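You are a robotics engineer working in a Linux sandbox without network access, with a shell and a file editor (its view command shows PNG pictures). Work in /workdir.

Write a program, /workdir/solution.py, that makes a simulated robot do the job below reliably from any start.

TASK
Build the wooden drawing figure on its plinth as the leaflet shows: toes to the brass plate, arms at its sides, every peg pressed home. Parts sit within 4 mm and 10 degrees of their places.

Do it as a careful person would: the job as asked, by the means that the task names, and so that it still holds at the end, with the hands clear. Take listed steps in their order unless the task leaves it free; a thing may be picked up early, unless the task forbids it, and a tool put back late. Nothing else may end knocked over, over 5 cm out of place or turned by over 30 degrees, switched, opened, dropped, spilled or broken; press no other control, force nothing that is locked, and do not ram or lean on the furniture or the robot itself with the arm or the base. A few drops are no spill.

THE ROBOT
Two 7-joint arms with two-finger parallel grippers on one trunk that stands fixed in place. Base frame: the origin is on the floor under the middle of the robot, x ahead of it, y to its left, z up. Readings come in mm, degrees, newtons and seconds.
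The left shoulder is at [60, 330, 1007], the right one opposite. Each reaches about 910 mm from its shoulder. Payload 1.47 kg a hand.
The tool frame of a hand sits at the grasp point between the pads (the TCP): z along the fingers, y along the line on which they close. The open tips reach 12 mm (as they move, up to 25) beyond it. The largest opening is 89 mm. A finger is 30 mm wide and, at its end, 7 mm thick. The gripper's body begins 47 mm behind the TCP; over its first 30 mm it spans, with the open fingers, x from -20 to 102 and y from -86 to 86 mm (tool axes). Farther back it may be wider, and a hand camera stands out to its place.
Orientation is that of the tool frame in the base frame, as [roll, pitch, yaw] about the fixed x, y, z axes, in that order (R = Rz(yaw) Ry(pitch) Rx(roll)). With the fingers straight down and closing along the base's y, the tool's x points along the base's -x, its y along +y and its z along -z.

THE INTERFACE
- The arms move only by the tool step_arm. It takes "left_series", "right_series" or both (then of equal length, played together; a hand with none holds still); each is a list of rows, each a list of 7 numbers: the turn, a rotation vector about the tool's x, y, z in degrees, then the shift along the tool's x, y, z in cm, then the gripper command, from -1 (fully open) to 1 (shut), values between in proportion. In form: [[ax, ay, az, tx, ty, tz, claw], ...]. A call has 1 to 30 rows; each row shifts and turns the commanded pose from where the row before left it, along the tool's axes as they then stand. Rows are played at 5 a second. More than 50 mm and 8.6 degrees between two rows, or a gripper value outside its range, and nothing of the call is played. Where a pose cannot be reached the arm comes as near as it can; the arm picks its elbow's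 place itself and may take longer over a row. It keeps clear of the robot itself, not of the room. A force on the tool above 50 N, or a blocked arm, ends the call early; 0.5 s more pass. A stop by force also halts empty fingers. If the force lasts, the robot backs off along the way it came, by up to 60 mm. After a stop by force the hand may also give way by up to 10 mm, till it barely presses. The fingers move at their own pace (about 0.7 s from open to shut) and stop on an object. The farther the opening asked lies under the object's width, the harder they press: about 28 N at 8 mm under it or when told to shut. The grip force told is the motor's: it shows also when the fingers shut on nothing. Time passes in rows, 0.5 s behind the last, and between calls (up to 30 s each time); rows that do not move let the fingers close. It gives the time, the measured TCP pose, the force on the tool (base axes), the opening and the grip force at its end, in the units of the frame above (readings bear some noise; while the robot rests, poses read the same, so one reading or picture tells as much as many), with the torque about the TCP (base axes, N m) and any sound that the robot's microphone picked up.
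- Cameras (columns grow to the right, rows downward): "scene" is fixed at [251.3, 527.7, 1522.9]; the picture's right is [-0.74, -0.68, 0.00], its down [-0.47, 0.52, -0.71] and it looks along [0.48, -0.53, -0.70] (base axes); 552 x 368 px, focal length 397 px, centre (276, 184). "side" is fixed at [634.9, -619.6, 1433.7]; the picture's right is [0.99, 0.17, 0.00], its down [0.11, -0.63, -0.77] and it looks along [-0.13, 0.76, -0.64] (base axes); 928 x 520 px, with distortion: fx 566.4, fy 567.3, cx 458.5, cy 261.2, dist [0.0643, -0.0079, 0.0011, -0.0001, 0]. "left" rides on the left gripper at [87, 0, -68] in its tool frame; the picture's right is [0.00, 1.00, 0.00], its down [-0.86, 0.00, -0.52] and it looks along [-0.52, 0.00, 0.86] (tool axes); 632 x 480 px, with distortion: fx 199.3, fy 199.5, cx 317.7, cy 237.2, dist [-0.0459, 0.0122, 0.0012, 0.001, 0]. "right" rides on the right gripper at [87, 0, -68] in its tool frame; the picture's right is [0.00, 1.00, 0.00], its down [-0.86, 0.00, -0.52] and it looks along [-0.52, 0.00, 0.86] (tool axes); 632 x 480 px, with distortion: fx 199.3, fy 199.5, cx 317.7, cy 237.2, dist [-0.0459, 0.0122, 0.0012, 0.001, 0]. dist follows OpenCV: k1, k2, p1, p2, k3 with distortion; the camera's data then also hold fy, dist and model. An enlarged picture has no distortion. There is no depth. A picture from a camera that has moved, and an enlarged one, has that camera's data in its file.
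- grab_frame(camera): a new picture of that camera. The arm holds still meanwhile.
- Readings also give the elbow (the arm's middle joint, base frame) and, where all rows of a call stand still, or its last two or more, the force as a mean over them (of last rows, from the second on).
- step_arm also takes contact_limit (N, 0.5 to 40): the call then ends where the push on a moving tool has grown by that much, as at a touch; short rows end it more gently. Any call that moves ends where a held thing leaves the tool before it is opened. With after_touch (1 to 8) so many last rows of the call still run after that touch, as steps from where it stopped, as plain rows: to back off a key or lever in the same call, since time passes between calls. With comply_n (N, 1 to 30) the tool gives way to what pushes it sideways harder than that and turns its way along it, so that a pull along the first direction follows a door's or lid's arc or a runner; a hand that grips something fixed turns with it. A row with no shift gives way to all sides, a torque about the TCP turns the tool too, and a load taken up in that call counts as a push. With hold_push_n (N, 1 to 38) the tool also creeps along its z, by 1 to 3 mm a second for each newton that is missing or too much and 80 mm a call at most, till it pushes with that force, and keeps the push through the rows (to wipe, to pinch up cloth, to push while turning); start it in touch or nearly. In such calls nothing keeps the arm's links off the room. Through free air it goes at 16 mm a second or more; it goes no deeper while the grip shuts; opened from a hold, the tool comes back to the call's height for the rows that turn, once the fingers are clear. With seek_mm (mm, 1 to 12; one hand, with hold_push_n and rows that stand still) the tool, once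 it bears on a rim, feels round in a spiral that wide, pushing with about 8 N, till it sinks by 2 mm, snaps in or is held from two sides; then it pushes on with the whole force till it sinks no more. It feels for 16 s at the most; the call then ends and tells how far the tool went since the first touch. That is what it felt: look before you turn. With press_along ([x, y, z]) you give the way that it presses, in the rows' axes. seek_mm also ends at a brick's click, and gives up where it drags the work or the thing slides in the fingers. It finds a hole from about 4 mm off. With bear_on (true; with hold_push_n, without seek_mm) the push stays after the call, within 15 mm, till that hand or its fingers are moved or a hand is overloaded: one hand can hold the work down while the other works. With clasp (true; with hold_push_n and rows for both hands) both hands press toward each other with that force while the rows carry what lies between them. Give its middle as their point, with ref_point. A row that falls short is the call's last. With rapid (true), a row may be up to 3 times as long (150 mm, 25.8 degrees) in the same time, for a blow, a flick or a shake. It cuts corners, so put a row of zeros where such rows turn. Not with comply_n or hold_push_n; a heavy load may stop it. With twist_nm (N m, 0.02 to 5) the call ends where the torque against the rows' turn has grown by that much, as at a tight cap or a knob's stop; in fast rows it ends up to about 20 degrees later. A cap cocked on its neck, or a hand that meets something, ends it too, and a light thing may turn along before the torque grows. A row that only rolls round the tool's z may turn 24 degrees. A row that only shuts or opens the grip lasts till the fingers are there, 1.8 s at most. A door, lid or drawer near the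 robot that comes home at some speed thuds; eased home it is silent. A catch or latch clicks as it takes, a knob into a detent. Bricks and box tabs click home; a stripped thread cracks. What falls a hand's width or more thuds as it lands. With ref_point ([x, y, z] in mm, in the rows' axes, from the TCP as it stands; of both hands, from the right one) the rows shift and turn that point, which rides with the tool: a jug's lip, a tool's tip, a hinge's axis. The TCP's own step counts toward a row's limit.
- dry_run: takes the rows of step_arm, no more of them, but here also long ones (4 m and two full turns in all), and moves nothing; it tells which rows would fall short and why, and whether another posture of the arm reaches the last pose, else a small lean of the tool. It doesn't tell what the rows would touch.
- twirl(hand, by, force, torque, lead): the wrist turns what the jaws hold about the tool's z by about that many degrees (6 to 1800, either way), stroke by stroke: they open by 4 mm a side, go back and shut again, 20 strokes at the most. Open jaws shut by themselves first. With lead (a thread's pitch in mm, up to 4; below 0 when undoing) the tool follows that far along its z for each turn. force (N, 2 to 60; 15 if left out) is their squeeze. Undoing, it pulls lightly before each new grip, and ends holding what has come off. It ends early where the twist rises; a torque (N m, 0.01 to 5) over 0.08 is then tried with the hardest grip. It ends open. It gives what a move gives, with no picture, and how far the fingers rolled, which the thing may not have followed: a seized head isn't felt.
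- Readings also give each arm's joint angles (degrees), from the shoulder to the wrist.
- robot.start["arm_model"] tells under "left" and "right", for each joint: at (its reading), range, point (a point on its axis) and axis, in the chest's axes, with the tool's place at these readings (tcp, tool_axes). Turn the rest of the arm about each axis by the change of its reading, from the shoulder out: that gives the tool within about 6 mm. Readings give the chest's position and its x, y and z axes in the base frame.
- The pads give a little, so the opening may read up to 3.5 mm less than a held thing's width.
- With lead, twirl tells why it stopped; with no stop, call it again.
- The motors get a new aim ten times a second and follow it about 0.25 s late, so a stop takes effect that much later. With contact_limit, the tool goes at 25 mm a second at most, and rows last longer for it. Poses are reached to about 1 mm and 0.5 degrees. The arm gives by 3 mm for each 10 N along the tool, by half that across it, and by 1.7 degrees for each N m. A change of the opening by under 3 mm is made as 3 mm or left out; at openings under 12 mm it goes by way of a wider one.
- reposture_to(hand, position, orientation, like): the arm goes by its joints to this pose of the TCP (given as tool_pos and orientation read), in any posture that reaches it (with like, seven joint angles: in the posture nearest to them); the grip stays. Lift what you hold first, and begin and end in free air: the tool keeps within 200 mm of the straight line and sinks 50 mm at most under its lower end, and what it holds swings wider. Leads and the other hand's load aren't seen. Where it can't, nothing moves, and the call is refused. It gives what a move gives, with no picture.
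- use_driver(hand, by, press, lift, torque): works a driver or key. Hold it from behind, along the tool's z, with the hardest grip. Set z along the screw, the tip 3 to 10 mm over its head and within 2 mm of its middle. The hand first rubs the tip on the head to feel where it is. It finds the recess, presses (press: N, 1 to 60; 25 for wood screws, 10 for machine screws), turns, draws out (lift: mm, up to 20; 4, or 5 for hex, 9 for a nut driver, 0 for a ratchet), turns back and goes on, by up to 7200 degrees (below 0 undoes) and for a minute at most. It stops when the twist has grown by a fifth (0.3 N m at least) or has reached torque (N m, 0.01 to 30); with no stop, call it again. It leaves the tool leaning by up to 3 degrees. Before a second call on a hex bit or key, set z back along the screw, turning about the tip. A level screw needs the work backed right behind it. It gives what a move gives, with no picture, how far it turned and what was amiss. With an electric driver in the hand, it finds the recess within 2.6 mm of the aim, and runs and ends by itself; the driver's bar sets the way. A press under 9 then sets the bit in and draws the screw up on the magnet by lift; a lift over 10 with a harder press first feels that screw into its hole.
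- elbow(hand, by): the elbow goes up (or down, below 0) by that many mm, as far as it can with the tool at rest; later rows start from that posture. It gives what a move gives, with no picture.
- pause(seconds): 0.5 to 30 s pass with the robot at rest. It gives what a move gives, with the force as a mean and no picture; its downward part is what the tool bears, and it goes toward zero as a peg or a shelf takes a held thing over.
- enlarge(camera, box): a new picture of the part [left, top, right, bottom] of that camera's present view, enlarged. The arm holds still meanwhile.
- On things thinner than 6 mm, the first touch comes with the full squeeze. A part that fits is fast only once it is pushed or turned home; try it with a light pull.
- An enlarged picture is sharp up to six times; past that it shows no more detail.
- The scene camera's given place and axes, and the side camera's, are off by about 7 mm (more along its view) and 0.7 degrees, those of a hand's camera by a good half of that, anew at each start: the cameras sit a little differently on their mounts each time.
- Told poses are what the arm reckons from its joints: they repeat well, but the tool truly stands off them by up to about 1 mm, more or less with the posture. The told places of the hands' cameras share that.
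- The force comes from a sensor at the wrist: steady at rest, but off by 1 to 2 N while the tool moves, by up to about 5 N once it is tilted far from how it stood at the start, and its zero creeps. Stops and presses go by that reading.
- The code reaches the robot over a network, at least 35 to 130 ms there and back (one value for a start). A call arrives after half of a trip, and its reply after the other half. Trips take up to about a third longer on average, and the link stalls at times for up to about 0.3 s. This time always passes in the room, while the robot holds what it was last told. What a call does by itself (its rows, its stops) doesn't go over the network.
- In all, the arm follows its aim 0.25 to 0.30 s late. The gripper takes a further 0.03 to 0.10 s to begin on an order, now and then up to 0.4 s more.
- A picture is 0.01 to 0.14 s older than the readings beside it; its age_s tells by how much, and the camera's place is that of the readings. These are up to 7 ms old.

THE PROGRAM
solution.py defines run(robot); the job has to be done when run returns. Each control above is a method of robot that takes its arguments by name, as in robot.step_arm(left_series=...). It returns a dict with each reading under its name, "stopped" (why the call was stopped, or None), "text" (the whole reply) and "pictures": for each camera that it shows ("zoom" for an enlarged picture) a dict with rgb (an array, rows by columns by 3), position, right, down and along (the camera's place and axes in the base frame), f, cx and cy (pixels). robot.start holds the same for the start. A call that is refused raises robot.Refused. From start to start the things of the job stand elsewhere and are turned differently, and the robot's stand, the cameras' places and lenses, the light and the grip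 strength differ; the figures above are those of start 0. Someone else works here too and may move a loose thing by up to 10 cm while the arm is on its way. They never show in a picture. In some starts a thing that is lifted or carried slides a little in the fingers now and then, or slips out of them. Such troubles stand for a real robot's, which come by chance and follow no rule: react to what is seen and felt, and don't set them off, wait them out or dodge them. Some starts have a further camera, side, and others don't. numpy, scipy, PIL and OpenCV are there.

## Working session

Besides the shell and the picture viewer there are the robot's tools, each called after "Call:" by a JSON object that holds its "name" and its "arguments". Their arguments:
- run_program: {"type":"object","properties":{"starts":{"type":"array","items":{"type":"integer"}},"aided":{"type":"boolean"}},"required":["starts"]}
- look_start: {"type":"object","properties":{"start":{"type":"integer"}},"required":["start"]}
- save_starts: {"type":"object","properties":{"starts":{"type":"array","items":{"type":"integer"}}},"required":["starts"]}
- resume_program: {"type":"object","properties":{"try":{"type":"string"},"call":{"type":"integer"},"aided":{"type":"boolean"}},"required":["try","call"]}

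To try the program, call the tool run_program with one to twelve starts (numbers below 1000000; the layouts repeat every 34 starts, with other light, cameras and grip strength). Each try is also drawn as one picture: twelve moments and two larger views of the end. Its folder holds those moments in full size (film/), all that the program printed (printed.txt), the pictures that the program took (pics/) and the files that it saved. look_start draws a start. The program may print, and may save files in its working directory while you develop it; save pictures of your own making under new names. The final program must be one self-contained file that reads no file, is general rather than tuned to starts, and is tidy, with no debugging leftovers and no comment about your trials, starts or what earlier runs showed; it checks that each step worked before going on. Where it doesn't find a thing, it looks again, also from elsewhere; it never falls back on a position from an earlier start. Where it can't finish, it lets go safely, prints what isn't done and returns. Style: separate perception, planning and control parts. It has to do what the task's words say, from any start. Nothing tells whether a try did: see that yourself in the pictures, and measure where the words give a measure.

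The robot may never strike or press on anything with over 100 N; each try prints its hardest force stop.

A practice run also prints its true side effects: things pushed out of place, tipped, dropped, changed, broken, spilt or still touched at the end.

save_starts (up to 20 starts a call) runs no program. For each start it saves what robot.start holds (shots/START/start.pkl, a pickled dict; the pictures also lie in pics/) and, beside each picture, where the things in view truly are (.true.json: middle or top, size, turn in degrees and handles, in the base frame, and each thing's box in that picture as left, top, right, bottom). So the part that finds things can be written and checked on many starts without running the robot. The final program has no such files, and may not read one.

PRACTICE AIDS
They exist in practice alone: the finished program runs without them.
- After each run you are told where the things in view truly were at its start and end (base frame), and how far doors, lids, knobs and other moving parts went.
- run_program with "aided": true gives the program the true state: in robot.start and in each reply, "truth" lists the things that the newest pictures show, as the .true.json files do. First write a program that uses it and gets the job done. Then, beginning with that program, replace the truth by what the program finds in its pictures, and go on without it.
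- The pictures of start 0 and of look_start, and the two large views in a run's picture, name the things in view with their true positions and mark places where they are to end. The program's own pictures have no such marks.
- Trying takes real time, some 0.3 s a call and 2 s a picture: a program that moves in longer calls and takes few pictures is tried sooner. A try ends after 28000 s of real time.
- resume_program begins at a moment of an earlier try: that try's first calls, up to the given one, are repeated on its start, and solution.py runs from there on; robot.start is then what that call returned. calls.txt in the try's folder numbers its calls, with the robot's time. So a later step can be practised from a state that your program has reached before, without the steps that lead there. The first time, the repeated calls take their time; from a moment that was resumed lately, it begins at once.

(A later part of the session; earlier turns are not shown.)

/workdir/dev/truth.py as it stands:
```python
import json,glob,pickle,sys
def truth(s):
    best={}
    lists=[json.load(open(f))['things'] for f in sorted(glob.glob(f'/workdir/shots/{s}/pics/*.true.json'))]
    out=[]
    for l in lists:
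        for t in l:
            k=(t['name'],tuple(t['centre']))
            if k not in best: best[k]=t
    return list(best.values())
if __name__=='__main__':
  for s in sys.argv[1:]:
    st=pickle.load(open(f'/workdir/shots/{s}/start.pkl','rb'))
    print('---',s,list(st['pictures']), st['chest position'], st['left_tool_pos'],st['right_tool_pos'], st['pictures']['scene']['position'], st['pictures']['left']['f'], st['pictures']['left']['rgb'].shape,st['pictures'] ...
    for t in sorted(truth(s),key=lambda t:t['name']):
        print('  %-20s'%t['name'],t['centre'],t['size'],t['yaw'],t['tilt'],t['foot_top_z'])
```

Call:
{"name": "resume_program", "arguments": {"try": "058_start3020", "call": 698, "aided": true}}

```text
start 3020: the program ran to its end; ended at 918 s after 15 calls; force stops 0; side effects: fig hips is still touched; picture: runs/065_start3020/film.png
truly, at the start (base frame, mm): figure plinth middle [543.0, 47.0, 749.0], turned 161.0 degrees; wooden pelvis middle [578.0, -106.0, 770.0], turned -91.0 degrees; wooden arm middle [644.0, -118.0, 840.0], turned 89.0 degrees; wooden arm middle [642.0, -177.0, 840.0], turned -91.0 degrees; wooden foot middle [597.0, 330.0, 749.0], turned -146.0 degrees; wooden shin middle [565.0, 270.0, 785.0], turned -90.0 degrees; wooden thigh middle [677.0, 281.0, 767.0], turned 78.0 degrees; wooden foot middle [463.0, 171.0, 749.0], turned 152.0 degrees; wooden shin middle [620.0, 190.0, 785.0], turned -90.0 degrees; wooden thigh middle [565.0, 190.0, 786.0], turned -90.0 degrees; waist ball middle [481.0, -95.0, 755.0], turned 164.0 degrees; wooden chest piece middle [621.0, -251.0, 763.0], turned -162.0 degrees; wooden neck middle [519.0, -145.0, 760.0], turned -91.0 degrees; wooden head middle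 [518.0, -200.0, 771.0], turned -91.0 degrees; leg board middle [565.0, 230.0, 748.0], turned -90.0 degrees; figure leaflet middle [782.0, 230.0, 873.0], turned -90.0 degrees
truly, at the end (base frame, mm): figure plinth middle [543.0, 48.0, 749.0], turned 161.0 degrees; wooden pelvis middle [543.0, 48.0, 923.0], turned -19.0 degrees; wooden arm middle [644.0, -118.0, 840.0], turned 89.0 degrees; wooden arm middle [642.0, -177.0, 840.0], turned -91.0 degrees; wooden foot middle [531.0, 63.0, 765.0], turned 161.0 degrees; wooden shin middle [558.0, 42.0, 808.0], turned -109.0 degrees; wooden thigh middle [527.0, 53.0, 873.0], turned 87.0 degrees; wooden foot middle [562.0, 52.0, 765.0], turned 159.0 degrees; wooden shin middle [527.0, 53.0, 808.0], turned -49.0 degrees; wooden thigh middle [558.0, 42.0, 873.0], turned -124.0 degrees; waist ball middle [481.0, -95.0, 755.0], turned 164.0 degrees; wooden chest piece middle [621.0, -251.0, 763.0], turned -162.0 degrees; wooden neck middle [519.0, -145.0, 760.0], turned -91.0 degrees; wooden head middle [518.0, -200.0, 771.0], turned -91.0 degrees; trunk board middle [577.0, -146.0, 821.0], turned -91.0 degrees; leg board middle [565.0, 230.0, 748.0], turned -90.0 degrees
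start [541.7  48.1 969.8] 0.0 [-0.4 -0.6  0.1] [([542.0, 48.0, 923.0], 0)]
   [ 0.  -0.3 -1.1] [ 0.1 -0.2  1.4] [] [([542.0, 48.0, 923.0], 0)] None
   [-0.3 -0.2 -1.1] [ 0.2 -0.2  4.4] [] [([542.0, 48.0, 923.0], 0)] None
   [-0.1 -0.6 -1.2] [-0.2  0.3  8.3] [] [([542.0, 47.0, 923.0], 0)] None
   [ 0.  -0.2 -1.2] [-0.5 -0.3 12.2] [] [([543.0, 48.0, 923.0], 0)] None
   [-0.3 -0.5 -1.2] [ 0.3 -0.1 15.5] [] [([542.0, 47.0, 923.0], 0)] None
   [ 0.1 -0.4 -1.2] [-0.6  0.  18.4] [] [([543.0, 48.0, 923.0], 0)] None
   [ 0.1 -0.6 -1.2] [-0.8  0.1 22.2] [] [([543.0, 47.0, 923.0], 0)] None
   [ 0.1 -0.6 -1.3] [-0.7  0.2 26.2] [] [([543.0, 47.0, 923.0], 0)] None
   [ 0.1 -0.7 -1.3] [-0.2 -0.2 30.3] [] [([543.0, 47.0, 923.0], 0)] None
   [-0.1 -0.8 -1.3] [-0.6  0.1 34.1] [] [([542.0, 47.0, 923.0], 0)] None
   [-0.2 -1.  -1.5] [ 0.4  0.1 37.6] [] [([542.0, 47.0, 923.0], 0)] None
   [ 0.  -0.9 -1.5] [-0.9  1.  42.3] [] [([543.0, 47.0, 923.0], 0)] None
   [ 0.  -0.7 -1.6] [-0.1  0.  46.4] [] [([543.0, 47.0, 923.0], 0)] None
   [-0.4 -0.2 -1.3] [0.2 0.1 1. ] [] [([543.0, 48.0, 923.0], 0)] None
```

```bash
cd /workdir; cat src/*.py > solution.py; sed -n 95,133p src/10_shapes.py; grep -n "^CHEST" -A2 src/20_kit.py; python3 dev/truth.py 0 3; ls -la pics; cat dev/rect.py | head -30; ls runs/00*/*.png | head -40
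```

```text
class Shape:
    """A kind of thing: convex pieces, and outlines marked on its upward faces (holes, the brass plate)."""

    def __init__(self, name, pieces, marks=(), spacing=1.2, symmetry=1):
        self.name = name
        self.pieces = pieces
        self.hulls = [piece.hull for piece in pieces]
        self.symmetry = symmetry  # the number of like positions about its z; 0 for a round thing
        self.corners = np.concatenate([hull.corners for hull in self.hulls])
        self.middle = (self.corners.min(0) + self.corners.max(0)) / 2
        self.radius = np.linalg.norm(self.corners - self.middle, axis=1).max()
        self.height = self.corners[:, 2].max()
        self.girth = 1.1 * np.ptp(self.corners, axis=0).min()
        self.pegs = [hull.middle * [1, 1, 0] for hull in self.hulls if hull.corners[:, 2].min() == -PEG]
        self.swings = symmetry > 0 and len(self.pegs) < 2  # whether it can stand askew in its place
        edges, owners = [piece.edges() for piece in pieces], list(range(len(pieces)))
        for outline, at, z in marks:
            ring = np.c_[outline + at, np.full(len(outline), z)]
            up = np.zeros_like(ring) + Z
            edges.append(np.stack([ring, np.roll(ring, -1, axis=0), up, up], 1))
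            owners.append(np.argmax([hull.depth(ring).mean() for hull in self.hulls]))
        self._sample(np.concatenate(edges), np.repeat(owners, list(map(len, edges))), spacing)

    def _sample(self, edges, owners, spacing):
        lengths = np.linalg.norm(edges[:, 1] - edges[:, 0], axis=1)
        counts = np.ceil(lengths / spacing).astype(int)
        index = np.repeat(np.arange(len(edges)), counts)
        share = np.concatenate([(np.arange(count) + 0.5) / count for count in counts])[:, None]
        start, end, self.face_a, self.face_b = edges[index].transpose(1, 0, 2)
        self.owners = owners[index]
        self.points = start + share * (end - start)
        self.tangents = unit(end - start)
        self.lengths = (lengths / counts)[index]
        self.marked = (self.face_a == self.face_b).all(1) & (self.face_a[:, 2] == 1)
        self.creased = (angle_between(self.face_a, self.face_b) > 40) | self.marked

    def skin(self):
        return np.concatenate([hull.skin(2.5) for hull in self.hulls])
37:CHEST = Shape("chest", [flattened([(0, 15.2), (3, 18.6), (42, 27.6), (51, 27.3), (54, 25.1)], 0.607)],
38-              [hole(54), hole(54, (18, 0)), hole(54, (-18, 0))], symmetry=2)
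39-NECK = Shape("neck", [turned([(0, 6.05), (2, 7.5), (12, 7.0), (15, 6.4)]), peg()], [hole(15)], symmetry=0)
--- 0 ['scene', 'right', 'left', 'side'] [0.1, 0.0, 1006.9] [348.4, 179.4, 1124.8] [373.6, -114.6, 1090.8] [ 251.3  527.7 1522.9] 199.3 (480, 632, 3) (368, 552, 3)
  figure plinth        [665.0, 15.0, 749.0] [122.0, 102.0, 18.0] -86.0 0 [740.0, 758.0]
  trunk board          [629.0, -179.0, 821.0] [170.0, 170.0, 163.0] -90.0 0 [740.0, 903.0]
  waist ball           [601.0, -33.0, 751.0] [28.0, 28.0, 28.0] 106.0 53 [727.0, 776.0]
  wooden arm           [694.0, -149.0, 840.0] [36.0, 19.0, 147.0] 90.0 0 [767.0, 914.0]
  wooden arm           [695.0, -208.0, 840.0] [36.0, 19.0, 147.0] -90.0 0 [767.0, 914.0]
  wooden chest piece   [629.0, -224.0, 784.0] [55.0, 33.0, 54.0] -90.0 0 [757.0, 811.0]
  wooden foot          [556.0, 220.0, 764.0] [18.0, 38.0, 30.0] -90.0 0 [749.0, 779.0]
  wooden foot          [553.0, 82.0, 749.0] [18.0, 38.0, 30.0] 21.0 94 [737.0, 760.0]
  wooden head          [571.0, -234.0, 771.0] [28.0, 28.0, 45.0] -90.0 0 [749.0, 794.0]
  wooden neck          [571.0, -179.0, 760.0] [15.0, 15.0, 23.0] -90.0 0 [749.0, 772.0]
  wooden pelvis        [628.0, -139.0, 770.0] [55.0, 35.0, 42.0] -90.0 0 [749.0, 791.0]
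  wooden shin          [518.0, 261.0, 749.0] [20.0, 20.0, 72.0] 146.0 85 [733.0, 764.0]
  wooden shin          [670.0, 140.0, 785.0] [20.0, 20.0, 72.0] -90.0 0 [749.0, 821.0]
  wooden thigh         [670.0, 220.0, 786.0] [26.0, 26.0, 74.0] -90.0 0 [749.0, 823.0]
  wooden thigh         [679.0, 283.0, 752.0] [26.0, 26.0, 74.0] 53.0 85 [732.0, 771.0]
--- 3 ['scene', 'right', 'left', 'side'] [0.0, 0.0, 1007.0] [452.0, 322.1, 1025.9] [376.1, -107.5, 1104.9] [ 800.   592.8 1588.3] 199.3 (480, 632, 3) (368, 552, 3)
  figure plinth        [603.0, 95.0, 749.0] [122.0, 102.0, 18.0] 86.0 0 [740.0, 758.0]
  leg board            [615.0, 280.0, 748.0] [170.0, 170.0, 17.0] -90.0 0 [740.0, 757.0]
  trunk board          [603.0, -93.0, 821.0] [170.0, 170.0, 163.0] -74.0 0 [740.0, 903.0]
  waist ball           [532.0, -56.0, 763.0] [28.0, 28.0, 28.0] -74.0 0 [749.0, 777.0]
  wooden arm           [658.0, -46.0, 840.0] [36.0, 19.0, 147.0] 106.0 0 [767.0, 914.0]
  wooden arm           [675.0, -103.0, 840.0] [36.0, 19.0, 147.0] -74.0 0 [767.0, 914.0]
  wooden chest piece   [616.0, -136.0, 784.0] [55.0, 33.0, 54.0] -74.0 0 [757.0, 811.0]
  wooden foot          [556.0, 320.0, 764.0] [18.0, 38.0, 30.0] -90.0 0 [749.0, 779.0]
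  wooden foot          [697.0, 381.0, 749.0] [18.0, 38.0, 30.0] 40.0 94 [737.0, 760.0]
  wooden head          [563.0, -162.0, 771.0] [28.0, 28.0, 45.0] -74.0 0 [749.0, 794.0]
  wooden neck          [547.0, -109.0, 760.0] [15.0, 15.0, 23.0] -74.0 0 [749.0, 772.0]
  wooden pelvis        [592.0, -55.0, 770.0] [55.0, 35.0, 42.0] -74.0 0 [749.0, 791.0]
  wooden shin          [510.0, 358.0, 749.0] [20.0, 20.0, 72.0] 166.0 85 [733.0, 764.0]
  wooden shin          [520.0, 194.0, 749.0] [20.0, 20.0, 72.0] -155.0 85 [733.0, 764.0]
  wooden thigh         [670.0, 320.0, 786.0] [26.0, 26.0, 74.0] -90.0 0 [749.0, 823.0]
  wooden thigh         [615.0, 240.0, 786.0] [26.0, 26.0, 74.0] -90.0 0 [749.0, 823.0]
total 11668
drwxr-xr-x 2 agent agent    4096 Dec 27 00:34 .
drwxr-xr-x 9 agent agent    4096 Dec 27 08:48 ..
-rw-r--r-- 1 agent agent 1181845 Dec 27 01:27 a.png
-rw-r--r-- 1 agent agent 1023632 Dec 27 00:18 b.png
-rw-r--r-- 1 agent agent 3016512 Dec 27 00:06 m0.png
-rw-r--r-- 1 agent agent 3512919 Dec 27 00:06 m1.png
-rw-r--r-- 1 agent agent 3197306 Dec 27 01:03 t.png
import sys,pickle,numpy as np,cv2
def proj(d,X):
    x=X-d['position'];z=x@d['along']
    return np.stack([d['cx']+d['f']*(x@d['right'])/z,d['cy']+d['f']*(x@d['down'])/z],-1)
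def rect(d,O,U,V,ur,vr,s,grid=10,gamma=1):
    u=np.arange(ur[0],ur[1],1/s);v=np.arange(vr[0],vr[1],1/s)
    X=O+u[None,:,None]*U+v[:,None,None]*V
    p=proj(d,X).astype(np.float32)-.5
    im=cv2.remap(d['rgb'],p[...,0],p[...,1],cv2.INTER_CUBIC)
    im=(255*(im/255.)**gamma).astype(np.uint8)
    ov=im.copy()
    if grid:
      for a in range(int(np.ceil(ur[0]/grid))*grid,int(ur[1]),grid):
        x=int((a-ur[0])*s);cv2.line(ov,(x,0),(x,len(v)),(0,255,255) if a else (255,0,0),1);cv2.putText(im,str(a),(x+1,10),0,.35,(255,0,0));cv2.putText(ov,str(a),(x+1,10),0,.35,(255,0,0))
      for a in range(int(np.ceil(vr[0]/grid))*grid,int(vr[1]),grid):
        y=int((a-vr[0])*s);cv2.line(ov,(0,y),(len(u),y),(0,255,255) if a else (255,0,0),1);cv2.putText(im,str(a),(0,y-1),0,.35,(255,0,0));cv2.putText(ov,str(a),(0,y-1),0,.35,(255,0,0))
    return cv2.addWeighted(im,.7,ov,.3,0)
runs/003_start0/film.png
runs/003_start0/leaf.png
runs/003_start0/leaf_l.png
runs/003_start0/legs.png
runs/003_start0/side_legs.png
runs/003_start0/side_trunk.png
runs/003_start0/trunk.png
runs/004_start11/film.png
runs/005_start11/film.png
runs/006_start14/film.png
runs/007_start14/film.png
runs/008_start14/film.png
runs/009_start14/film.png
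```

View /workdir/runs/003_start0/leaf.png

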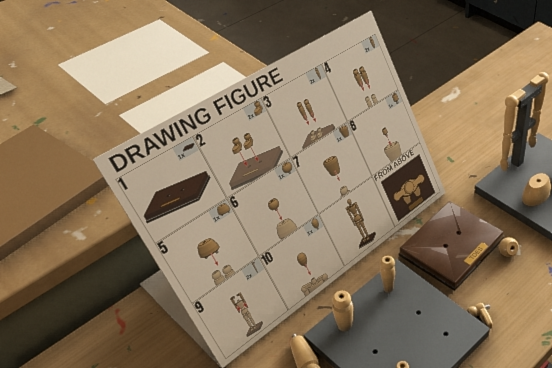

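```bash
cd /workdir; awk '$1>=914 && $1<=1200' runs/058_start3020/log.txt | grep -E "held chest|press|DONE|check|snap" | cut -c1-170; grep -n "heard: snap, snap" -B12 -A4 runs/0[3-5]*/log.txt | cut -c1-190
```

```text
 914 press 31 4.5:0 4.4:2 4.3:6 4.3:10 4.3:14 4.3:17 4.2:21 4.2:25 4.1:28 4.2:31 4.4:1 lat 0.9 off [0.5 0. ]
 914 check pelvis dz 0.3 yaw 0.0 v 89 0.79 cam [ 1.3  1.3 -0.7]
 914 DONE pelvis
 938 recheck waist ball 0.73 [-0.3  0.5 -0. ] [0. 0. 0.] v 90
 978 recheck waist ball 0.82 [-0.7  0.4  0.2] [-0.4  0.1  0. ] v 93
1055 press 22 5.2:5 4.2:8 3.4:11 3.1:15 3.0:19 3.0:22 3.2:1 lat 0.9 off [-0.7 -0.5]
1058 check waist ball dz 0.9 yaw 0.0 v 104 0.83 cam [-0.1 -0.   0.1]
1086    ! step_arm heard: snap 
1087 press 15 4.5:1 4.4:3 4.3:6 4.2:8 4.2:11 4.1:14 3.1:15* 3.3:1 lat 0.8 off [-0.1  0.2]
1088 DONE waist ball
1098 recheck chest 0.93 [0.6 0.7 0.4] [0.7 0.7 0.3] v 106
1116 held chest 0.71 [ 0.4 -0.9  0.3] [ 0.9 -0.5  1.5] v [107] cpu 0
1150 held chest 0.82 [-1.9  0.1  3.1] [ 3.4 -1.9  1. ] v [108, 109, 110] cpu 0
1160    ! step_arm heard: snap 
1162 press 18 3.6:2 3.5:7 3.4:11 3.3:16 2.1:18* 2.1:1 lat 0.8 off [ 0.  -1.4]
1164 check chest dz 0.2 yaw -0.8 v 112 0.78 cam [-0.1  0.6 -0.1]
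1164 DONE chest
1179 recheck neck 0.89 [1.7 1.  0. ] [-0.1  0.2 -0.5] v 113
runs/030_start14/log.txt-23- 343 STATE state_0342.pkl 342.7 right thigh
runs/030_start14/log.txt-24- 343 PLAN thigh lean 0 [665. 221. 786.] left direct cost 1.87 w 26.20 open 42.20 tilt 15 cpu 0
runs/030_start14/log.txt-25- 350 recheck thigh 0.80 [-0.7 -1.4 -0.1] [-0.  -0.1  0. ] v 7
runs/030_start14/log.txt-26- 355 creep left [-0.3 -0.9  0.3] F [0.6 0.1 0. ] 
runs/030_start14/log.txt-27- 356 shut left 25.50
runs/030_start14/log.txt-28- 359 held thigh 0.81 [-0.5  0.4 -0. ] [ 0.   0.2 -0. ] v [8] cpu 0
runs/030_start14/log.txt-29- 359 placing ('left', 1.4, array([ 0.3,  0.1, -1. ]))
runs/030_start14/log.txt-30- 362 creep left [0.6 0.7 0.8] F [-0.1  0.3  0.6] 
runs/030_start14/log.txt-31- 371 held thigh 0.83 [-0.5 -0.1  0.9] [ 0.1 -0.1 -0. ] v [9, 10, 11] cpu 0
runs/030_start14/log.txt-32- 371 figure [-0.9 -0.3  0.2] 0.83 0.85 0.85 dev [0.2 0.  0.8] v [9, 10, 11] eyes [(-167, 61), (-140, 25), (107, 16)]
runs/030_start14/log.txt-33- 374 creep left [ 0.9 -0.   0.3] F [ 0.2 -0.2  0. ] 
runs/030_start14/log.txt-34- 377 creep left [-0.3 -0.4  0. ] F [0.3 0.4 0.6] 
runs/030_start14/log.txt:35: 382    ! step_arm heard: snap, snap 
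runs/030_start14/log.txt-36- 383 press True 3.7:2 3.5:6 3.3:10 3.1:14 0.8:15** 0.8:1 lat 1.5 off [-0.4 -0.1]
runs/030_start14/log.txt-37- 386 check right thigh dz -0.6 v 13 0.82 cam [-0.4  1.1  0.7]
runs/030_start14/log.txt-38- 386 >> right thigh: pressed home
runs/030_start14/log.txt-39- 386 yaw -93.60 -93.60
```

```bash
cd /workdir; ls runs | sed -n 1,60p | tr '\n' ' '; for d in runs/017* runs/019* runs/02[0-2]*; do echo "== $d"; cut -c1-170 $d/printed.txt | tail -32; done | head -170
```

```text
003_start0 004_start11 005_start11 006_start14 007_start14 008_start14 009_start14 010_start48 011_start14 012_start48 013_start48 014_start48 015_start116 015_start82 016_start116 016_start82 017_start150 018_start150 019_start150 020_start0 021_start1 022_start34 022_start35 022_start36 022_start37 022_start38 022_start39 022_start40 022_start41 022_start42 022_start43 023_start14 024_start14 025_start14 026_start14 027_start14 028_start14 029_start14 030_start14 031_start15 031_start21 031_start26 031_start3 032_start14 033_start14 034_start14 035_start14 035_start48 036_start3 037_start15 037_start21 037_start26 037_start3 038_start11 038_start27 038_start28 038_start31 038_start5 038_start9 039_start70 == runs/017_start150
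open 54.3
     0 [-0.2   0.18  6.99] 0.14 [0.1 0.  0. ] []
     1 [-0.3   0.28  4.99] 0.14 [ 0.5  0.2 -0.1] []
     2 [-0.5   0.18  2.59] 0.14 [ 0.1 -0.2 -0.1] []
     3 [-0.3   0.08  1.29] 0.14 [-0.2 -0.1  1.5] []
     4 [-0.3  -0.02  1.19] 0.17 [-0.4 -0.1  5.3] []
     5 [ 0.1  -0.22  1.09] 0.17 [-0.4 -0.2  9.7] []
     6 [-0.3  -0.22  0.99] 0.17 [ 0.2 -0.5 13.8] []
     7 [-0.    0.28  0.79] 0.17 [ 0.3 -0.1 18.4] []
     8 [-0.4  -0.02 -1.21] 0.3 [-0.1 -0.2 19.9] ['heard: snap']
     unloaded [-0.2   0.18 -1.01] 0.24 [-0.4  0.   2.7]
pull [ 0.3  0.4 -3.4] []
    {'waist ball': ([566.0, -162.0, 777.0], -86.0, 0), 'hest piece': ([566.0, -162.0, 818.0], -85.0, 0)}
    {'waist ball': ([566.0, -162.0, 763.0], -86.0, 0), 'hest piece': ([566.0, -162.0, 804.0], -85.0, 0)}
STOP stopped in row 10 (right hand): the force on the tool passed its limit at 50 N (the readings are from after the stop); the commanded pose is now the measured one
open 27.7
     0 [-0.8   1.08  4.81] 0.25 [ 0.1  0.3 -0.2] ['stops so far: 1, the hardest at 50 N']
     1 [-1.1   0.78  1.31] 0.25 [ 0.1  0.3 -0.4] ['stops so far: 1, the hardest at 50 N']
     2 [-1.    0.68 -2.09] 0.25 [-0.1  0.2 -0.1] ['stops so far: 1, the hardest at 50 N']
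     3 [-1.2   0.68 -5.39] 0.25 [-0.2  0.2  0.1] ['stops so far: 1, the hardest at 50 N']
    {'waist ball': ([517.0, -126.0, 754.0], -5.0, 87), 'hest piece': ([514.0, -166.0, 756.0], -5.0, 87), 'ooden neck': ([570.0, -217.0, 760.0], -85.0, 0)}
== runs/019_start150
n force: [0.14, 0.0, 0.03]
left_moment: [0.0, 0.02, 0.01]
left_opening: 25.2
left_gripper_force: 27.8
left_joint angles: [73.9, 94.5, -104.9, 80.6, 97.4, 103.4, 172.6]
left_elbow: [190.1, 62.0, 996.9]
right_tool_pos: [380.5, -399.3, 1100.0]
right_orientation: [-180.0, 0.0, -179.8]
right_ft_force: [-0.1, 0.0, -0.4]
right_mean force: [-0.06, 0.1, -0.37]
right_moment: [-0.01, -0.02, 0.0]
right_opening: 88.8
right_gripper_force: 0.0
right_joint angles: [56.4, -46.8, -42.2, 119.8, -29.6, 97.5, -159.7]
right_elbow: [-14.0, -505.0, 1235.9]
left joints allow a turn about the tool's z of: [350.0, 0.0]
chest position: [-0.1, -0.2, 1007.0]
chest axes: [[1.0, 0.0, 0.0], [0.0, 1.0, 0.0], [0.0, 0.0, 1.0]]
[608.3  21.5 824.6] 25.2 [0.1, 0.0, 0.1] {(609.0, 22.0, 795.0, -92.0, 1)}
[608.2  21.4 822.7] 25.2 [0.0, 0.0, 0.0] {(609.0, 22.0, 793.0, -92.0, 1)}
[608.2  21.7 820.3] 25.2 [0.2, -0.1, 0.2] {(609.0, 22.0, 791.0, -92.0, 1)}
[608.2  21.5 817.7] 25.2 [0.1, -0.1, 0.2] {(609.0, 22.0, 788.0, -92.0, 1)}
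[608.5  22.2 815.3] 25.2 [-0.3, 0.7, 1.7] {(609.0, 22.0, 786.0, -92.0, 1)}
[608.   22.5 814.8] 25.2 [-0.2, 1.9, 4.4] {(609.0, 23.0, 785.0, -92.0, 1), (609.0, 22.0, 785.0, -92.0, 1)}
[608.2  22.7 814.5] 25.2 [-1.4, 3.1, 6.6] {(609.0, 23.0, 785.0, -92.0, 1)}
[607.6  22.9 806.9] 25.2 [-1.9, 3.2, 0.8] {(608.0, 23.0, 778.0, -92.0, 0)}
== runs/020_start0
== runs/021_start1
skipped left (390, 70, 1040)
skipped left (420, 420, 1030)
skipped right (390, 70, 1040)
skipped right (420, 420, 1030)
13 pictures
== runs/022_start34
== runs/022_start35
== runs/022_start36
== runs/022_start37
== runs/022_start38
== runs/022_start39
== runs/022_start40
== runs/022_start41
== runs/022_start42
== runs/022_start43
```

```bash
cd /workdir; cut -c1-200 dev/e10.py | tail -40; echo ------; cut -c1-200 dev/e11.py | tail -40; ls -la dev/e1*.py dev/e9.py dev/r[1-4].py
```

```text
def run(robot):
    b=Ctl(robot);h='left';b.claw[h]=1.
    def say():
        L=robot.grab_frame(camera='side')['truth']+robot.grab_frame(camera='left')['truth']
        return {(*t['centre'],t['yaw'],t['tilt']) for t in L if 'thigh' in t['name'] and t['centre'][1]<50}
    print(robot.start['text'][-700:])
    for i in range(8):
        print(b.T(h)[:3,3],b.last[h+'_opening'],F(b,h),say())
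        U=b.C[h].copy();U[2,3]-=2.5
        r=b.cmd(h,U)
------
def run(robot):
    b=Ctl(robot)
    go(b,'right',pose(toolR(180),[380,-400,1100]),False)
    def say(*nms):
        L=robot.grab_frame(camera='side')['truth']+robot.grab_frame(camera='scene')['truth']
        print('   ',{(t['name'][-6:],*t['centre'],t['yaw'],t['tilt']) for t in L if any(n in t['name'] for n in nms)})
    def turn(h,deg):
        b.upd(robot.step_arm(**{h+'_series':[[0,0,-deg/15,0,0,0,b.claw[h]]]*15}));b.C[h][:3,:3]=rot('z',deg)@b.C[h][:3,:3]
    def pick(h,src,up,wd,gy):
        R=toolR(gy,0);G=pose(R,np.array(src)+[0,0,up+tipz(wd)]);A=G.copy();A[2,3]=980
        assert go(b,h,A,False);b.grip(h,wd+12);b.cmd(h,G,20);b.grip(h,0);U=G.copy();U[2,3]+=14;b.cmd(h,U,3);b.cmd(h,A,15)
        assert b.last[h+'_opening']>5
        return up+tipz(wd)
    def put(h,dst,hz,deg,fmax,verbose,want=1):
        A=b.C[h].copy();A[:2,3]=dst[:2];b.cmd(h,A,20);turn(h,deg)
        D=b.C[h].copy();D[2,3]=dst[2]+hz
        s=b.press(h,D,10,fmax,dst,verbose,want)
    def up(h,w=None):
        if w: b.grip(h,w)
        A=b.C[h].copy();A[2,3]+=14;b.cmd(h,A,3);A[2,3]=980;b.cmd(h,A,20)
    P=np.array([609.,-38,758]);Rp=rot('z',-165)
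    for src,sd in(([665.,220,757],1),([605.,143,757],-1)):
        hz=pick('left',src,33,25,176);put('left',P+Rp@[16*sd,0,0],hz,19,16,False);up('left',34)
    say('thigh','plinth')
    go(b,'left',pose(toolR(180),[380,400,1100]),False)
    h='right'
    hz=pick(h,[625.,-173,757],4,55,184)
    put(h,P+[0,0,66],hz,-79,18,True,2);say('pelvis','thigh');up(h);say('pelvis','thigh')
    put(h,P+[0,0,66],hz,-180,18,True,2);say('pelvis','thigh');up(h);say('pelvis','thigh')
-rw-r--r-- 1 agent agent  757 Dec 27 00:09 dev/e1.py
-rw-r--r-- 1 agent agent  450 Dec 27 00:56 dev/e10.py
-rw-r--r-- 1 agent agent 1608 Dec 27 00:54 dev/e11.py
-rw-r--r-- 1 agent agent 4131 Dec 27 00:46 dev/e9.py
-rw-r--r-- 1 agent agent  909 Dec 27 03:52 dev/r1.py
-rw-r--r-- 1 agent agent 1294 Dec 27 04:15 dev/r2.py
-rw-r--r-- 1 agent agent 1003 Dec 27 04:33 dev/r3.py
-rw-r--r-- 1 agent agent 1063 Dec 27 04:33 dev/r4.py
```

```bash
cd /workdir; ls; ls src; wc -l src/*; cat src/90_job.py
```

```text
dev
final
pics
runs
shots
solution.py
src
start0
00_head.py
10_shapes.py
20_kit.py
30_robot.py
40_view.py
42_fit.py
44_search.py
46_scene.py
60_space.py
70_grips.py
80_hand.py
85_rig.py
90_job.py
   101 src/00_head.py
   133 src/10_shapes.py
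   105 src/20_kit.py
   174 src/30_robot.py
   104 src/40_view.py
   187 src/42_fit.py
   237 src/44_search.py
   313 src/46_scene.py
   161 src/60_space.py
   473 src/70_grips.py
   179 src/80_hand.py
   134 src/85_rig.py
   461 src/90_job.py
  2762 total


class Job:
    """Builds the figure step by step, checking each move, and tries anew after a setback."""

    TRIES = 12  # for each step
    SEARCHES = 5  # for a part that is not found
    SEEN = 0.4  # the agreement from which a part counts as being where it is expected
    ASKEW = 6.0  # the angle from which a part is turned straight
    SEARCH = [0 * Z, 0 * Z] + [1.8 * bearing(angle) for angle in (0, 180, 60, 240, 120, 300)]  # aims around a hole

    def __init__(self, robot):
        self.rig = Rig(robot)
        self.hands = self.rig.hands
        self.scene = self.overview = None  # what is known, and the latest survey
        self.pressed = {"plinth"}  # the places whose pegs are home
        self.doubts = []  # parts that may have moved a little
        self.suspects = []  # parts that may stand where none was seen
        self.lost = True  # whether the whole table has to be looked over
        self.surveys = self.misses = 0
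        self.failed_grips = []

    def run(self):
        for shape in dict.fromkeys(step.shape for step in STEPS):
            if not self.build([step for step in STEPS if step.shape is shape]):
                break
        self.finish()

    def build(self, steps):
        """Does the steps of one kind of part, and tells whether all of them are done."""
        self.failed_grips, self.misses = [], 0
        for _ in range(self.TRIES * len(steps)):
            try:
                self.update(steps)
                self.advance(max((step for step in steps if step.name not in self.pressed), key=self._urgency))
            except Setback as setback:
                print(f"{steps[0].shape.name}: {setback}")
                self.recover()
            if self.pressed.issuperset(step.name for step in steps):
                return True
            if self.misses == self.SEARCHES:
                break
        return False

    def _urgency(self, step):
        """Of two like steps, one that is begun comes first, then the one farther from the robot."""
        return step.name in self.scene.figure, self.scene.target(step)[0, 3]

    def advance(self, step):
        if step.name not in self.scene.figure:
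            hand = next((hand for hand in self.hands.values() if hand.shape is step.shape), None) or self.fetch(step)
            if hand is None:
                return
            self.insert(*self.ready_to_place(hand, step), step)
        self.check(step)
        if step.name in self.pressed:
            return
        if abs(self.scene.askew(step, self.scene.figure[step.name])) > self.ASKEW:
            self.straighten(step)
        else:
            self.press_from_above(step)

    def fetch(self, step):
        """Gives the hand that has picked up a part for a step; None where the part was only laid into the open."""
        if all(part.shape is not step.shape for part in self.scene.loose) and not self.search(step.shape):
            self.misses += 1
            raise Setback("it was not found")
        parts = [part for part in self.scene.loose if part.shape is step.shape]
        part, stance, only_move = Planner(self.scene, step).pick(parts, self.failed_grips)
        if part is None:
            self.lost = True
            raise Setback("there is no way to take it")
        hand = self.pick_up(part, stance, only_move)
        if not only_move:
            return hand
        if in_the_open(self.rig.relief, part.middle):
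            return self.lay_down(hand, [self.rig.random.choice((-45, 0, 45))])  # so that it comes to rest in another way
        return self.lay_down(hand)

    # ---- looking

    def _map(self, extra=()):
        self.rig.relief = Relief([*self.scene.things(), *self.suspects, *extra])

    def update(self, steps):
        """Brings the scene up to date as far as is needed."""
        while self.doubts and not self.lost:
            part = self.doubts.pop()
            self.lost = not self.inspect(part, [part.shape])
        if not self.lost:
            at_hand = [part.shape for part in self.scene.loose] + [hand.shape for hand in self.hands.values()]
            self.lost = steps[0].shape not in at_hand and any(step.name not in self.scene.figure for step in steps)
        if self.lost:
            self.survey()
        self._map()

    def survey(self):
        """Looks over the whole table and then closely at each part that seems to lie about."""
        rig, before = self.rig, self.scene
        rig.relief = Relief(UNSEEN + (before.things() if before else []))
        views, fingers = [], []
        for side in SIDES:
            views += rig.tour(side, min(25 * self.surveys, 60))
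            if before is None:
                fingers.append(rig.fingers(side))
                fit_mount(*fingers[-1])
        self.surveys += 1
        survey = Survey(views)
        scene = survey.fixtures(fingers)
        if scene is None:
            raise Setback("the plinth or a board was not found")
        scene.held = [hand.shape for hand in self.hands.values()]
        unconfirmed = survey.known_parts(scene, before, self.pressed)
        survey.refine(scene, fingers)
        guesses = unconfirmed + self.doubts + survey.strays(scene, min(5 + 5 * self.surveys, 30))
        self.scene, self.overview, self.doubts, self.lost = scene, survey, [], False
        self._map()
        for guess in guesses:
            if scene.missing() and not covered(guess.middle, scene.things()):
                self.inspect(guess, scene.missing())
        self.suspects = scene.suspects()

    def search(self, shape):
        """Looks closely at the patches that stand out from the table, whatever they looked like from afar."""
        known = self.scene.things()
        points = self.overview.places(shape, self.overview.cues(known), known, 2 + 2 * self.surveys)
        return any(self.inspect(Thing(shape, pose(None, point - shape.middle)), [shape]) for point in points[:16])

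    def inspect(self, guess, shapes):
        """Looks from two sides at a place where a part may lie, and enters the part that is there in the scene."""
        rig, known, point, views = self.rig, self.scene.things(), guess.middle, []
        probes = point + 9 * np.array([X, -X, Y, -Y, Z])
        span = 50 + 2.2 * max(shape.radius for shape in shapes)
        for side in SIDES if point[1] > 0 else SIDES[::-1]:
            rig.park(other(side))
            while len(views) < 2 and rig.observe(side, probes, known, (40, 55, 70), [view.eye for view in views]):
                views.append(rig.picture(side, point, span))
            if len(views) == 2:
                break
        score, part = max((match_near(shape, point, views, known, True, [guess.pose] * (shape is guess.shape))
                           for shape in set(shapes)), key=lambda pair: pair[0])
        if score < 0.6 or any(overlap(part, thing) > 3 for thing in known):
            return False
        self.scene.loose.append(part)
        self._map()
        return True

    def measure_hold(self, hand, views):
        """Finds how the part really sits in the fingers."""
        part = hand.part
        if hand.opening < 3:
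            raise Setback("it slipped out of the fingers")
        score = fit_held(part, hand.tool, views, self.scene.things())
        if not (hand.holds(hand.hold.width) if score is None else score > self.SEEN):
            raise Setback("it does not show in the fingers")
        hand.hold.tool = inverse(part.pose) @ hand.tool

    def _own_view(self, hand):
        part = hand.part
        centre = part.middle if hand.shape is not ARM else place(part.pose, (12, 0, -20))
        return self.rig.picture(hand.side, centre, min(2 * hand.shape.radius, 80) + 35)

    # ---- handling

    def _approach(self, part, stance):
        """Brings the open hand over a part and looks at it. Gives the tool pose for taking it; None if it is not there."""
        rig, hand, expected = self.rig, self.hands[stance.side], part.pose
        rig.withdraw(hand.side)
        hand.grip(stance.opening)
        rig.come_over(hand.side, stance.tool, 40)
        hand.rest()
        score = recheck(part, [rig.picture(hand.side, part.middle, 2 * part.shape.radius + 35)], self.scene.things())
        distance, angle = unlike(part.shape, part.pose, expected)
        if score > self.SEEN and distance < 5 and angle < 10:
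            return corrected(stance.tool, part.pose @ inverse(expected))
        return None

    @staticmethod
    def _close_on(hand, tool):
        hand.move(shifted(tool, (hand.aim[2, 3] - tool[2, 3]) * Z))
        if hand.creep(tool, 5):
            if hand.tool[2, 3] > tool[2, 3] + 2:
                raise Setback("the fingers met something on their way down")
            hand.glide(shifted(hand.aim, 1.5 * Z))
        hand.grip(0)

    def pick_up(self, part, stance, rough):
        rig, hand = self.rig, self.hands[stance.side]
        self.failed_grips.append(stance.grip)  # till it has served
        tool = self._approach(part, stance)
        self.scene.loose.remove(part)
        self.doubts.append(part)
        if tool is None:
            self.failed_grips.pop()
            raise Setback("it is not where it was seen")
        self._close_on(hand, tool)
        if not (hand.holds(stance.grip.width) or rough and hand.opening > 0.5 * stance.grip.width):
            hand.grip(stance.opening)
            raise Setback("the fingers did not take it as planned")
        hand.shape, hand.hold = part.shape, Grip(stance.grip.tool, stance.grip.width)
        self.doubts.remove(part)
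        self._map()
        if hand.glide(shifted(hand.aim, (PEG + 4) * Z), 4, contact_limit=12):
            raise Setback("it did not come up freely")
        if part.shape is ARM:
            hand.move(shifted(tool, doorstep(ARM, part.pose)))
        rig.withdraw(hand.side)
        if hand.opening < 3:
            raise Setback("it slipped out of the fingers")
        if rough:
            self.failed_grips.pop()
        return hand

    def lay_down(self, hand, tilts=range(-45, 46, 5)):
        """Lays the held part on a free spot of the table, where it is looked at anew."""
        tool = laying(self.scene, hand.side, hand.hold, hand.shape, hand.tool[:3, 3], tilts)
        if tool is None:
            raise Setback("there is no free spot for it")
        self.rig.come_over(hand.side, tool)
        if hand.creep(tool):
            hand.glide(shifted(hand.aim, 1.0 * Z))
        self.doubts.append(hand.part)
        self.let_go(hand, 10)
        self.rig.withdraw(hand.side)

    @staticmethod
    def let_go(hand, gap):
        hand.grip(max(hand.opening, hand.hold.width) + gap)
        hand.shape = hand.hold = None

    def ready_to_place(self, hand, step):
        """Passes the part to the other hand where that is needed. Gives the hand that is to place it, and its stance."""
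        planner = Planner(self.scene, step)
        self.measure_hold(hand, [self._own_view(hand)])
        for _ in range(4):
            stance = planner.placing(hand.side, hand.hold)
            if stance is not None:
                return hand, stance
            meeting = planner.handover(hand.side, hand.hold, False, 2.2) or planner.handover(hand.side, hand.hold, True, 1)
            if meeting is None:
                break
            hand = self.hand_over(hand, meeting)
        raise Setback("it can't be placed from this grip")

    def hand_over(self, giver, meeting):
        """Gives the hand that holds the part afterwards: still the giver, if the part has slid too far for the plan."""
        rig, taker, grip = self.rig, self.hands[other(giver.side)], meeting.grip

        def grasp(back):
            return giver.part.pose @ grip.tool @ pose(None, -back * Z)

        rig.withdraw(taker.side)
        taker.grip(grip.width + Handover.GAP)
        rig.travel(giver.side, meeting.joints[giver.side])
        rig.travel(taker.side, taker.linkage.follow(meeting.joints[taker.side], grasp(Handover.RUN_UP)), make_way=False)
        start = taker.aim
        try:
            for back in (55, 22):
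                taker.move(grasp(back))
                span = min(2 * giver.shape.radius, 80) + 35
                self.measure_hold(giver, [rig.picture(taker.side, grasp(-15)[:3, 3], span), self._own_view(giver)])
                if Handover.gaps(giver.hold, Handover.extents(grip, -1)[None])[0] < 0.5:
                    return giver
            if taker.creep(grasp(0)) and apart(taker.tool, grasp(0))[0] > 1.5:
                raise Setback("the hands met before the part was reached")
            taker.grip(0)
            if not taker.holds(grip.width):
                raise Setback("the second hand did not take it")
            taker.shape, taker.hold = giver.shape, Grip(grip.tool, grip.width)
            self.let_go(giver, Handover.GAP - 3)
            giver.move(giver.aim @ pose(None, -Handover.RUN_UP * Z))
        finally:
            if taker.shape is None:
                taker.grip(grip.width + Handover.GAP)
                taker.glide(start)
        self.measure_hold(taker, [self._own_view(taker)])
        return taker

    # ---- building

    def _seated_tool(self, hand, step):
        """The tool pose that puts the held part into its place."""
        held = hand.part.pose
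        frames = likenesses(step.shape, self.scene.target(step), held)
        return min(frames, key=lambda frame: apart(frame, held)[1]) @ hand.hold.tool

    def _sight(self, hand, step, sides):
        """Measures the held part and its place in the same pictures. Tells whether the part showed well.

        Beside the hand's own camera, the other one looks from where it is watching and from so many new sides."""
        rig, scene, part, watcher = self.rig, self.scene, hand.part, other(hand.side)
        hole, figure = scene.target(step)[:3, 3], list(scene.figure.values())
        probes = np.vstack([hole + 7 * np.array([X, -X, Y, -Y]) + Z, place(part.pose, np.outer((-7, -3, 2, 8), Z))])
        centre, span = (hole + part.pose[:3, 3]) / 2 + 5 * Z, 80 + 25 * (step.shape.radius > 25)
        views = [rig.picture(hand.side, centre, span)]
        if rig.sees(watcher, centre):
            views.append(rig.picture(watcher, centre, span))
        for _ in range(sides):
            if rig.observe(watcher, probes, scene.things(), (12, 25, 40), [view.eye for view in views]):
                views.append(rig.picture(watcher, centre, span))
        for view in views[1:]:
            align(view, figure, scene.things() + [part])
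        seen = (fit_held(part, hand.tool, views, scene.things(), figure[-2:]) or 0) > self.SEEN
        fit_figure(scene, views, [part])
        if min(agreement(scene.figure[name], views, scene.things() + [part], 0.6) for name in step.bearers) < 0.3:
            self.lost = True
            raise Setback("the figure is not where it was seen")
        if seen:
            hand.hold.tool = inverse(part.pose) @ hand.tool
        return seen

    def _hover(self, hand, step, sides):
        """Lines the held part up over its hole. Gives the tool pose at which the part is home."""
        for _ in range(4):
            seen, sides = self._sight(hand, step, sides), 1
            seated = self._seated_tool(hand, step)
            if seen and np.linalg.norm((seated - hand.tool)[:2, 3]) < 4 and apart(seated, hand.tool)[1] < 4:
                return seated
            if hand.creep(shifted(seated, (PEG + 12) * Z), 6):
                raise Setback("it met something over its place")
        raise Setback("it can't be lined up with its hole")

    def _enter(self, hand, step, seated):
        """Lowers the peg into its hole, feeling for the way, and presses on it. Tells whether it went in.

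        A foot may turn in the fingers and an arm held beside its peg may cant, so these are only set in lightly."""
        link, peg = self.rig.link, self.scene.target(step)[:3, 3]
        if hand.creep(shifted(seated, (PEG + 3.5) * Z), 6):
            return False
        hand.rest(2)
        unloaded, snaps = hand.force, link.snaps
        if hand.creep(shifted(seated, 2.5 * Z), 4, 2):
            hand.press(peg, unloaded, 6.5 if step.shape.swings else 12, seated[2, 3] + 4)
        if hand.opening < 3:
            raise Setback("it slipped out of the fingers")
        if hand.tool[2, 3] > seated[2, 3] + 5:
            return False
        over_peg = np.linalg.norm((place(hand.tool, 18 * Z) - peg)[:2]) < 14
        if step.shape not in (FOOT, ARM) or step.shape is ARM and over_peg:
            hand.press(peg, unloaded, 22, seated[2, 3] - 2)
        if link.snaps > snaps:
            self.pressed.add(step.name)
            return True
        hand.hold.tool = inverse(shifted(hand.part.pose, max(peg[2] - hand.part.pose[2, 3], 0) * Z)) @ hand.tool
        return not self._sight(hand, step, 0) or (hand.part.pose - self.scene.target(step))[2, 3] < 4.5

    def insert(self, hand, stance, step):
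        """Sets the held part's peg into its hole, presses on it and lets go."""
        rig, scene = self.rig, self.scene
        hover = shifted(stance.tool, doorstep(step.shape, stance.frame))
        rig.come_over(hand.side, hover)
        if hand.creep(hover, 6, 5):
            self.lost = True
            raise Setback("it met something over the figure")
        for attempt, offset in enumerate(self.SEARCH):
            if attempt < 2 or attempt % 3 == 2:
                seated = self._hover(hand, step, 1 if rig.sees(other(hand.side), scene.target(step)[:3, 3]) else 2)
            if self._enter(hand, step, shifted(seated, offset)):
                break
            hand.move(shifted(hand.aim, 12 * Z))
        else:
            raise Setback("its peg did not find the hole")
        scene.figure[step.name] = scene.expected(step)
        self.let_go(hand, stance.opening - stance.grip.width)
        self._map()
        rig.withdraw(hand.side)

    def _view_seated(self, part):
        """Measures a part in its place against the rest of the figure, and gives its agreement."""
        rig, joint, things = self.rig, place(part.pose, 10 * Z), self.scene.things([part]) + [part]
        for side in SIDES:
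            if not any(rig.sees(camera, joint) for camera in SIDES):
                rig.observe(side, joint + 15 * np.array([X, -X, Y, -Y]), things, (12, 25, 40))
        views = [rig.picture(side, joint, 100) for side in SIDES if rig.sees(side, joint)]
        rest = [thing for thing in self.scene.figure.values() if thing is not part]
        for view in views:
            align(view, rest, things)
        return fit_seated(part, views, things, rest)

    def check(self, step):
        """Looks whether the part of a step stands in its place, and gives how high it stands over it."""
        part = self.scene.figure[step.name]
        if self._view_seated(part) < 0.3 and step.name not in self.pressed:
            del self.scene.figure[step.name]
            self.lost = True
            raise Setback("it does not stand in its place")
        return (part.pose - self.scene.target(step))[2, 3]

    def straighten(self, step):
        """Takes hold of a part that stands askew and is not yet pressed home, and turns it on its peg."""
        part = self.scene.figure[step.name]
        stance = twisting(self.scene, part)
        tool = None if stance is None else self._approach(part, stance)
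        if tool is None:
            raise Setback("it stands askew and can't be taken")
        hand, peg, angle = self.hands[stance.side], part.pose[:3, 3], self.scene.askew(step, part)
        self._close_on(hand, tool)
        hand.glide(swung(hand.aim, peg, angle), 2, contact_limit=8)
        hand.grip(stance.opening)
        part.pose = swung(part.pose, peg, angle)
        self._map()
        self.rig.withdraw(hand.side)

    def press_from_above(self, step):
        """Presses a part home with the shut fingertips. One that does not snap has to bear the full force and sit flush."""
        rig, scene, part = self.rig, self.scene, self.scene.figure[step.name]
        top, stance = top_of(step.shape), poking(scene, part)
        if stance is None:
            raise Setback("its top can't be reached")
        hand = self.hands[stance.side]
        rig.withdraw(hand.side)
        hand.grip(0)
        rig.come_over(hand.side, stance.tool)
        hand.rest()
        fit_figure(scene, [rig.picture(hand.side, place(part.pose, top - 15 * Z), 110)])
        tool = shifted(stance.tool, place(part.pose, top) - place(stance.frame, top))
        hand.move(shifted(tool, 8 * Z))
        hand.rest(2)
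        unloaded, snaps = hand.force, rig.link.snaps
        hand.creep(shifted(tool, -1 * Z), 4, 2)
        borne = hand.press(place(part.pose, top), unloaded, 30, tool[2, 3] - 6) > 27
        rig.withdraw(hand.side)
        if rig.link.snaps == snaps and (not borne or self.check(step) > 2.5):
            raise Setback("it did not go home")
        self.pressed.add(step.name)

    # ---- ending

    def recover(self, giving_up=False):
        """Gets the hands into free air and empty; a part is kept while it is not known where there is room for it."""
        for hand in self.hands.values():
            try:
                if hand.shape is not None and hand.opening < 3:
                    hand.shape = hand.hold = None
                    self.lost = True
                if self.scene is not None:
                    self._map(self.doubts)
                self.rig.withdraw(hand.side)
                if hand.shape is not None and (giving_up or not self.lost):
                    self.lay_down(hand)
            except Setback as setback:
                print(f"while recovering: {setback}")

    def finish(self):
        self.recover(giving_up=True)
        for side in SIDES:
            try:
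                self.rig.park(side)
            except Setback as setback:
                print(f"while parking: {setback}")
        faults = [f"{step.name}: {fault}" for step in STEPS for fault in filter(None, [self._fault(step)])]
        print(f"Not done. {'; '.join(faults)}." if faults else "The figure is built.")

    def _fault(self, step):
        if step.name not in self.pressed:
            return "not pressed into its place"
        return "stands askew" if abs(self.scene.askew(step, self.scene.figure[step.name])) > 10 else None


def run(robot):
    Job(robot).run()
```

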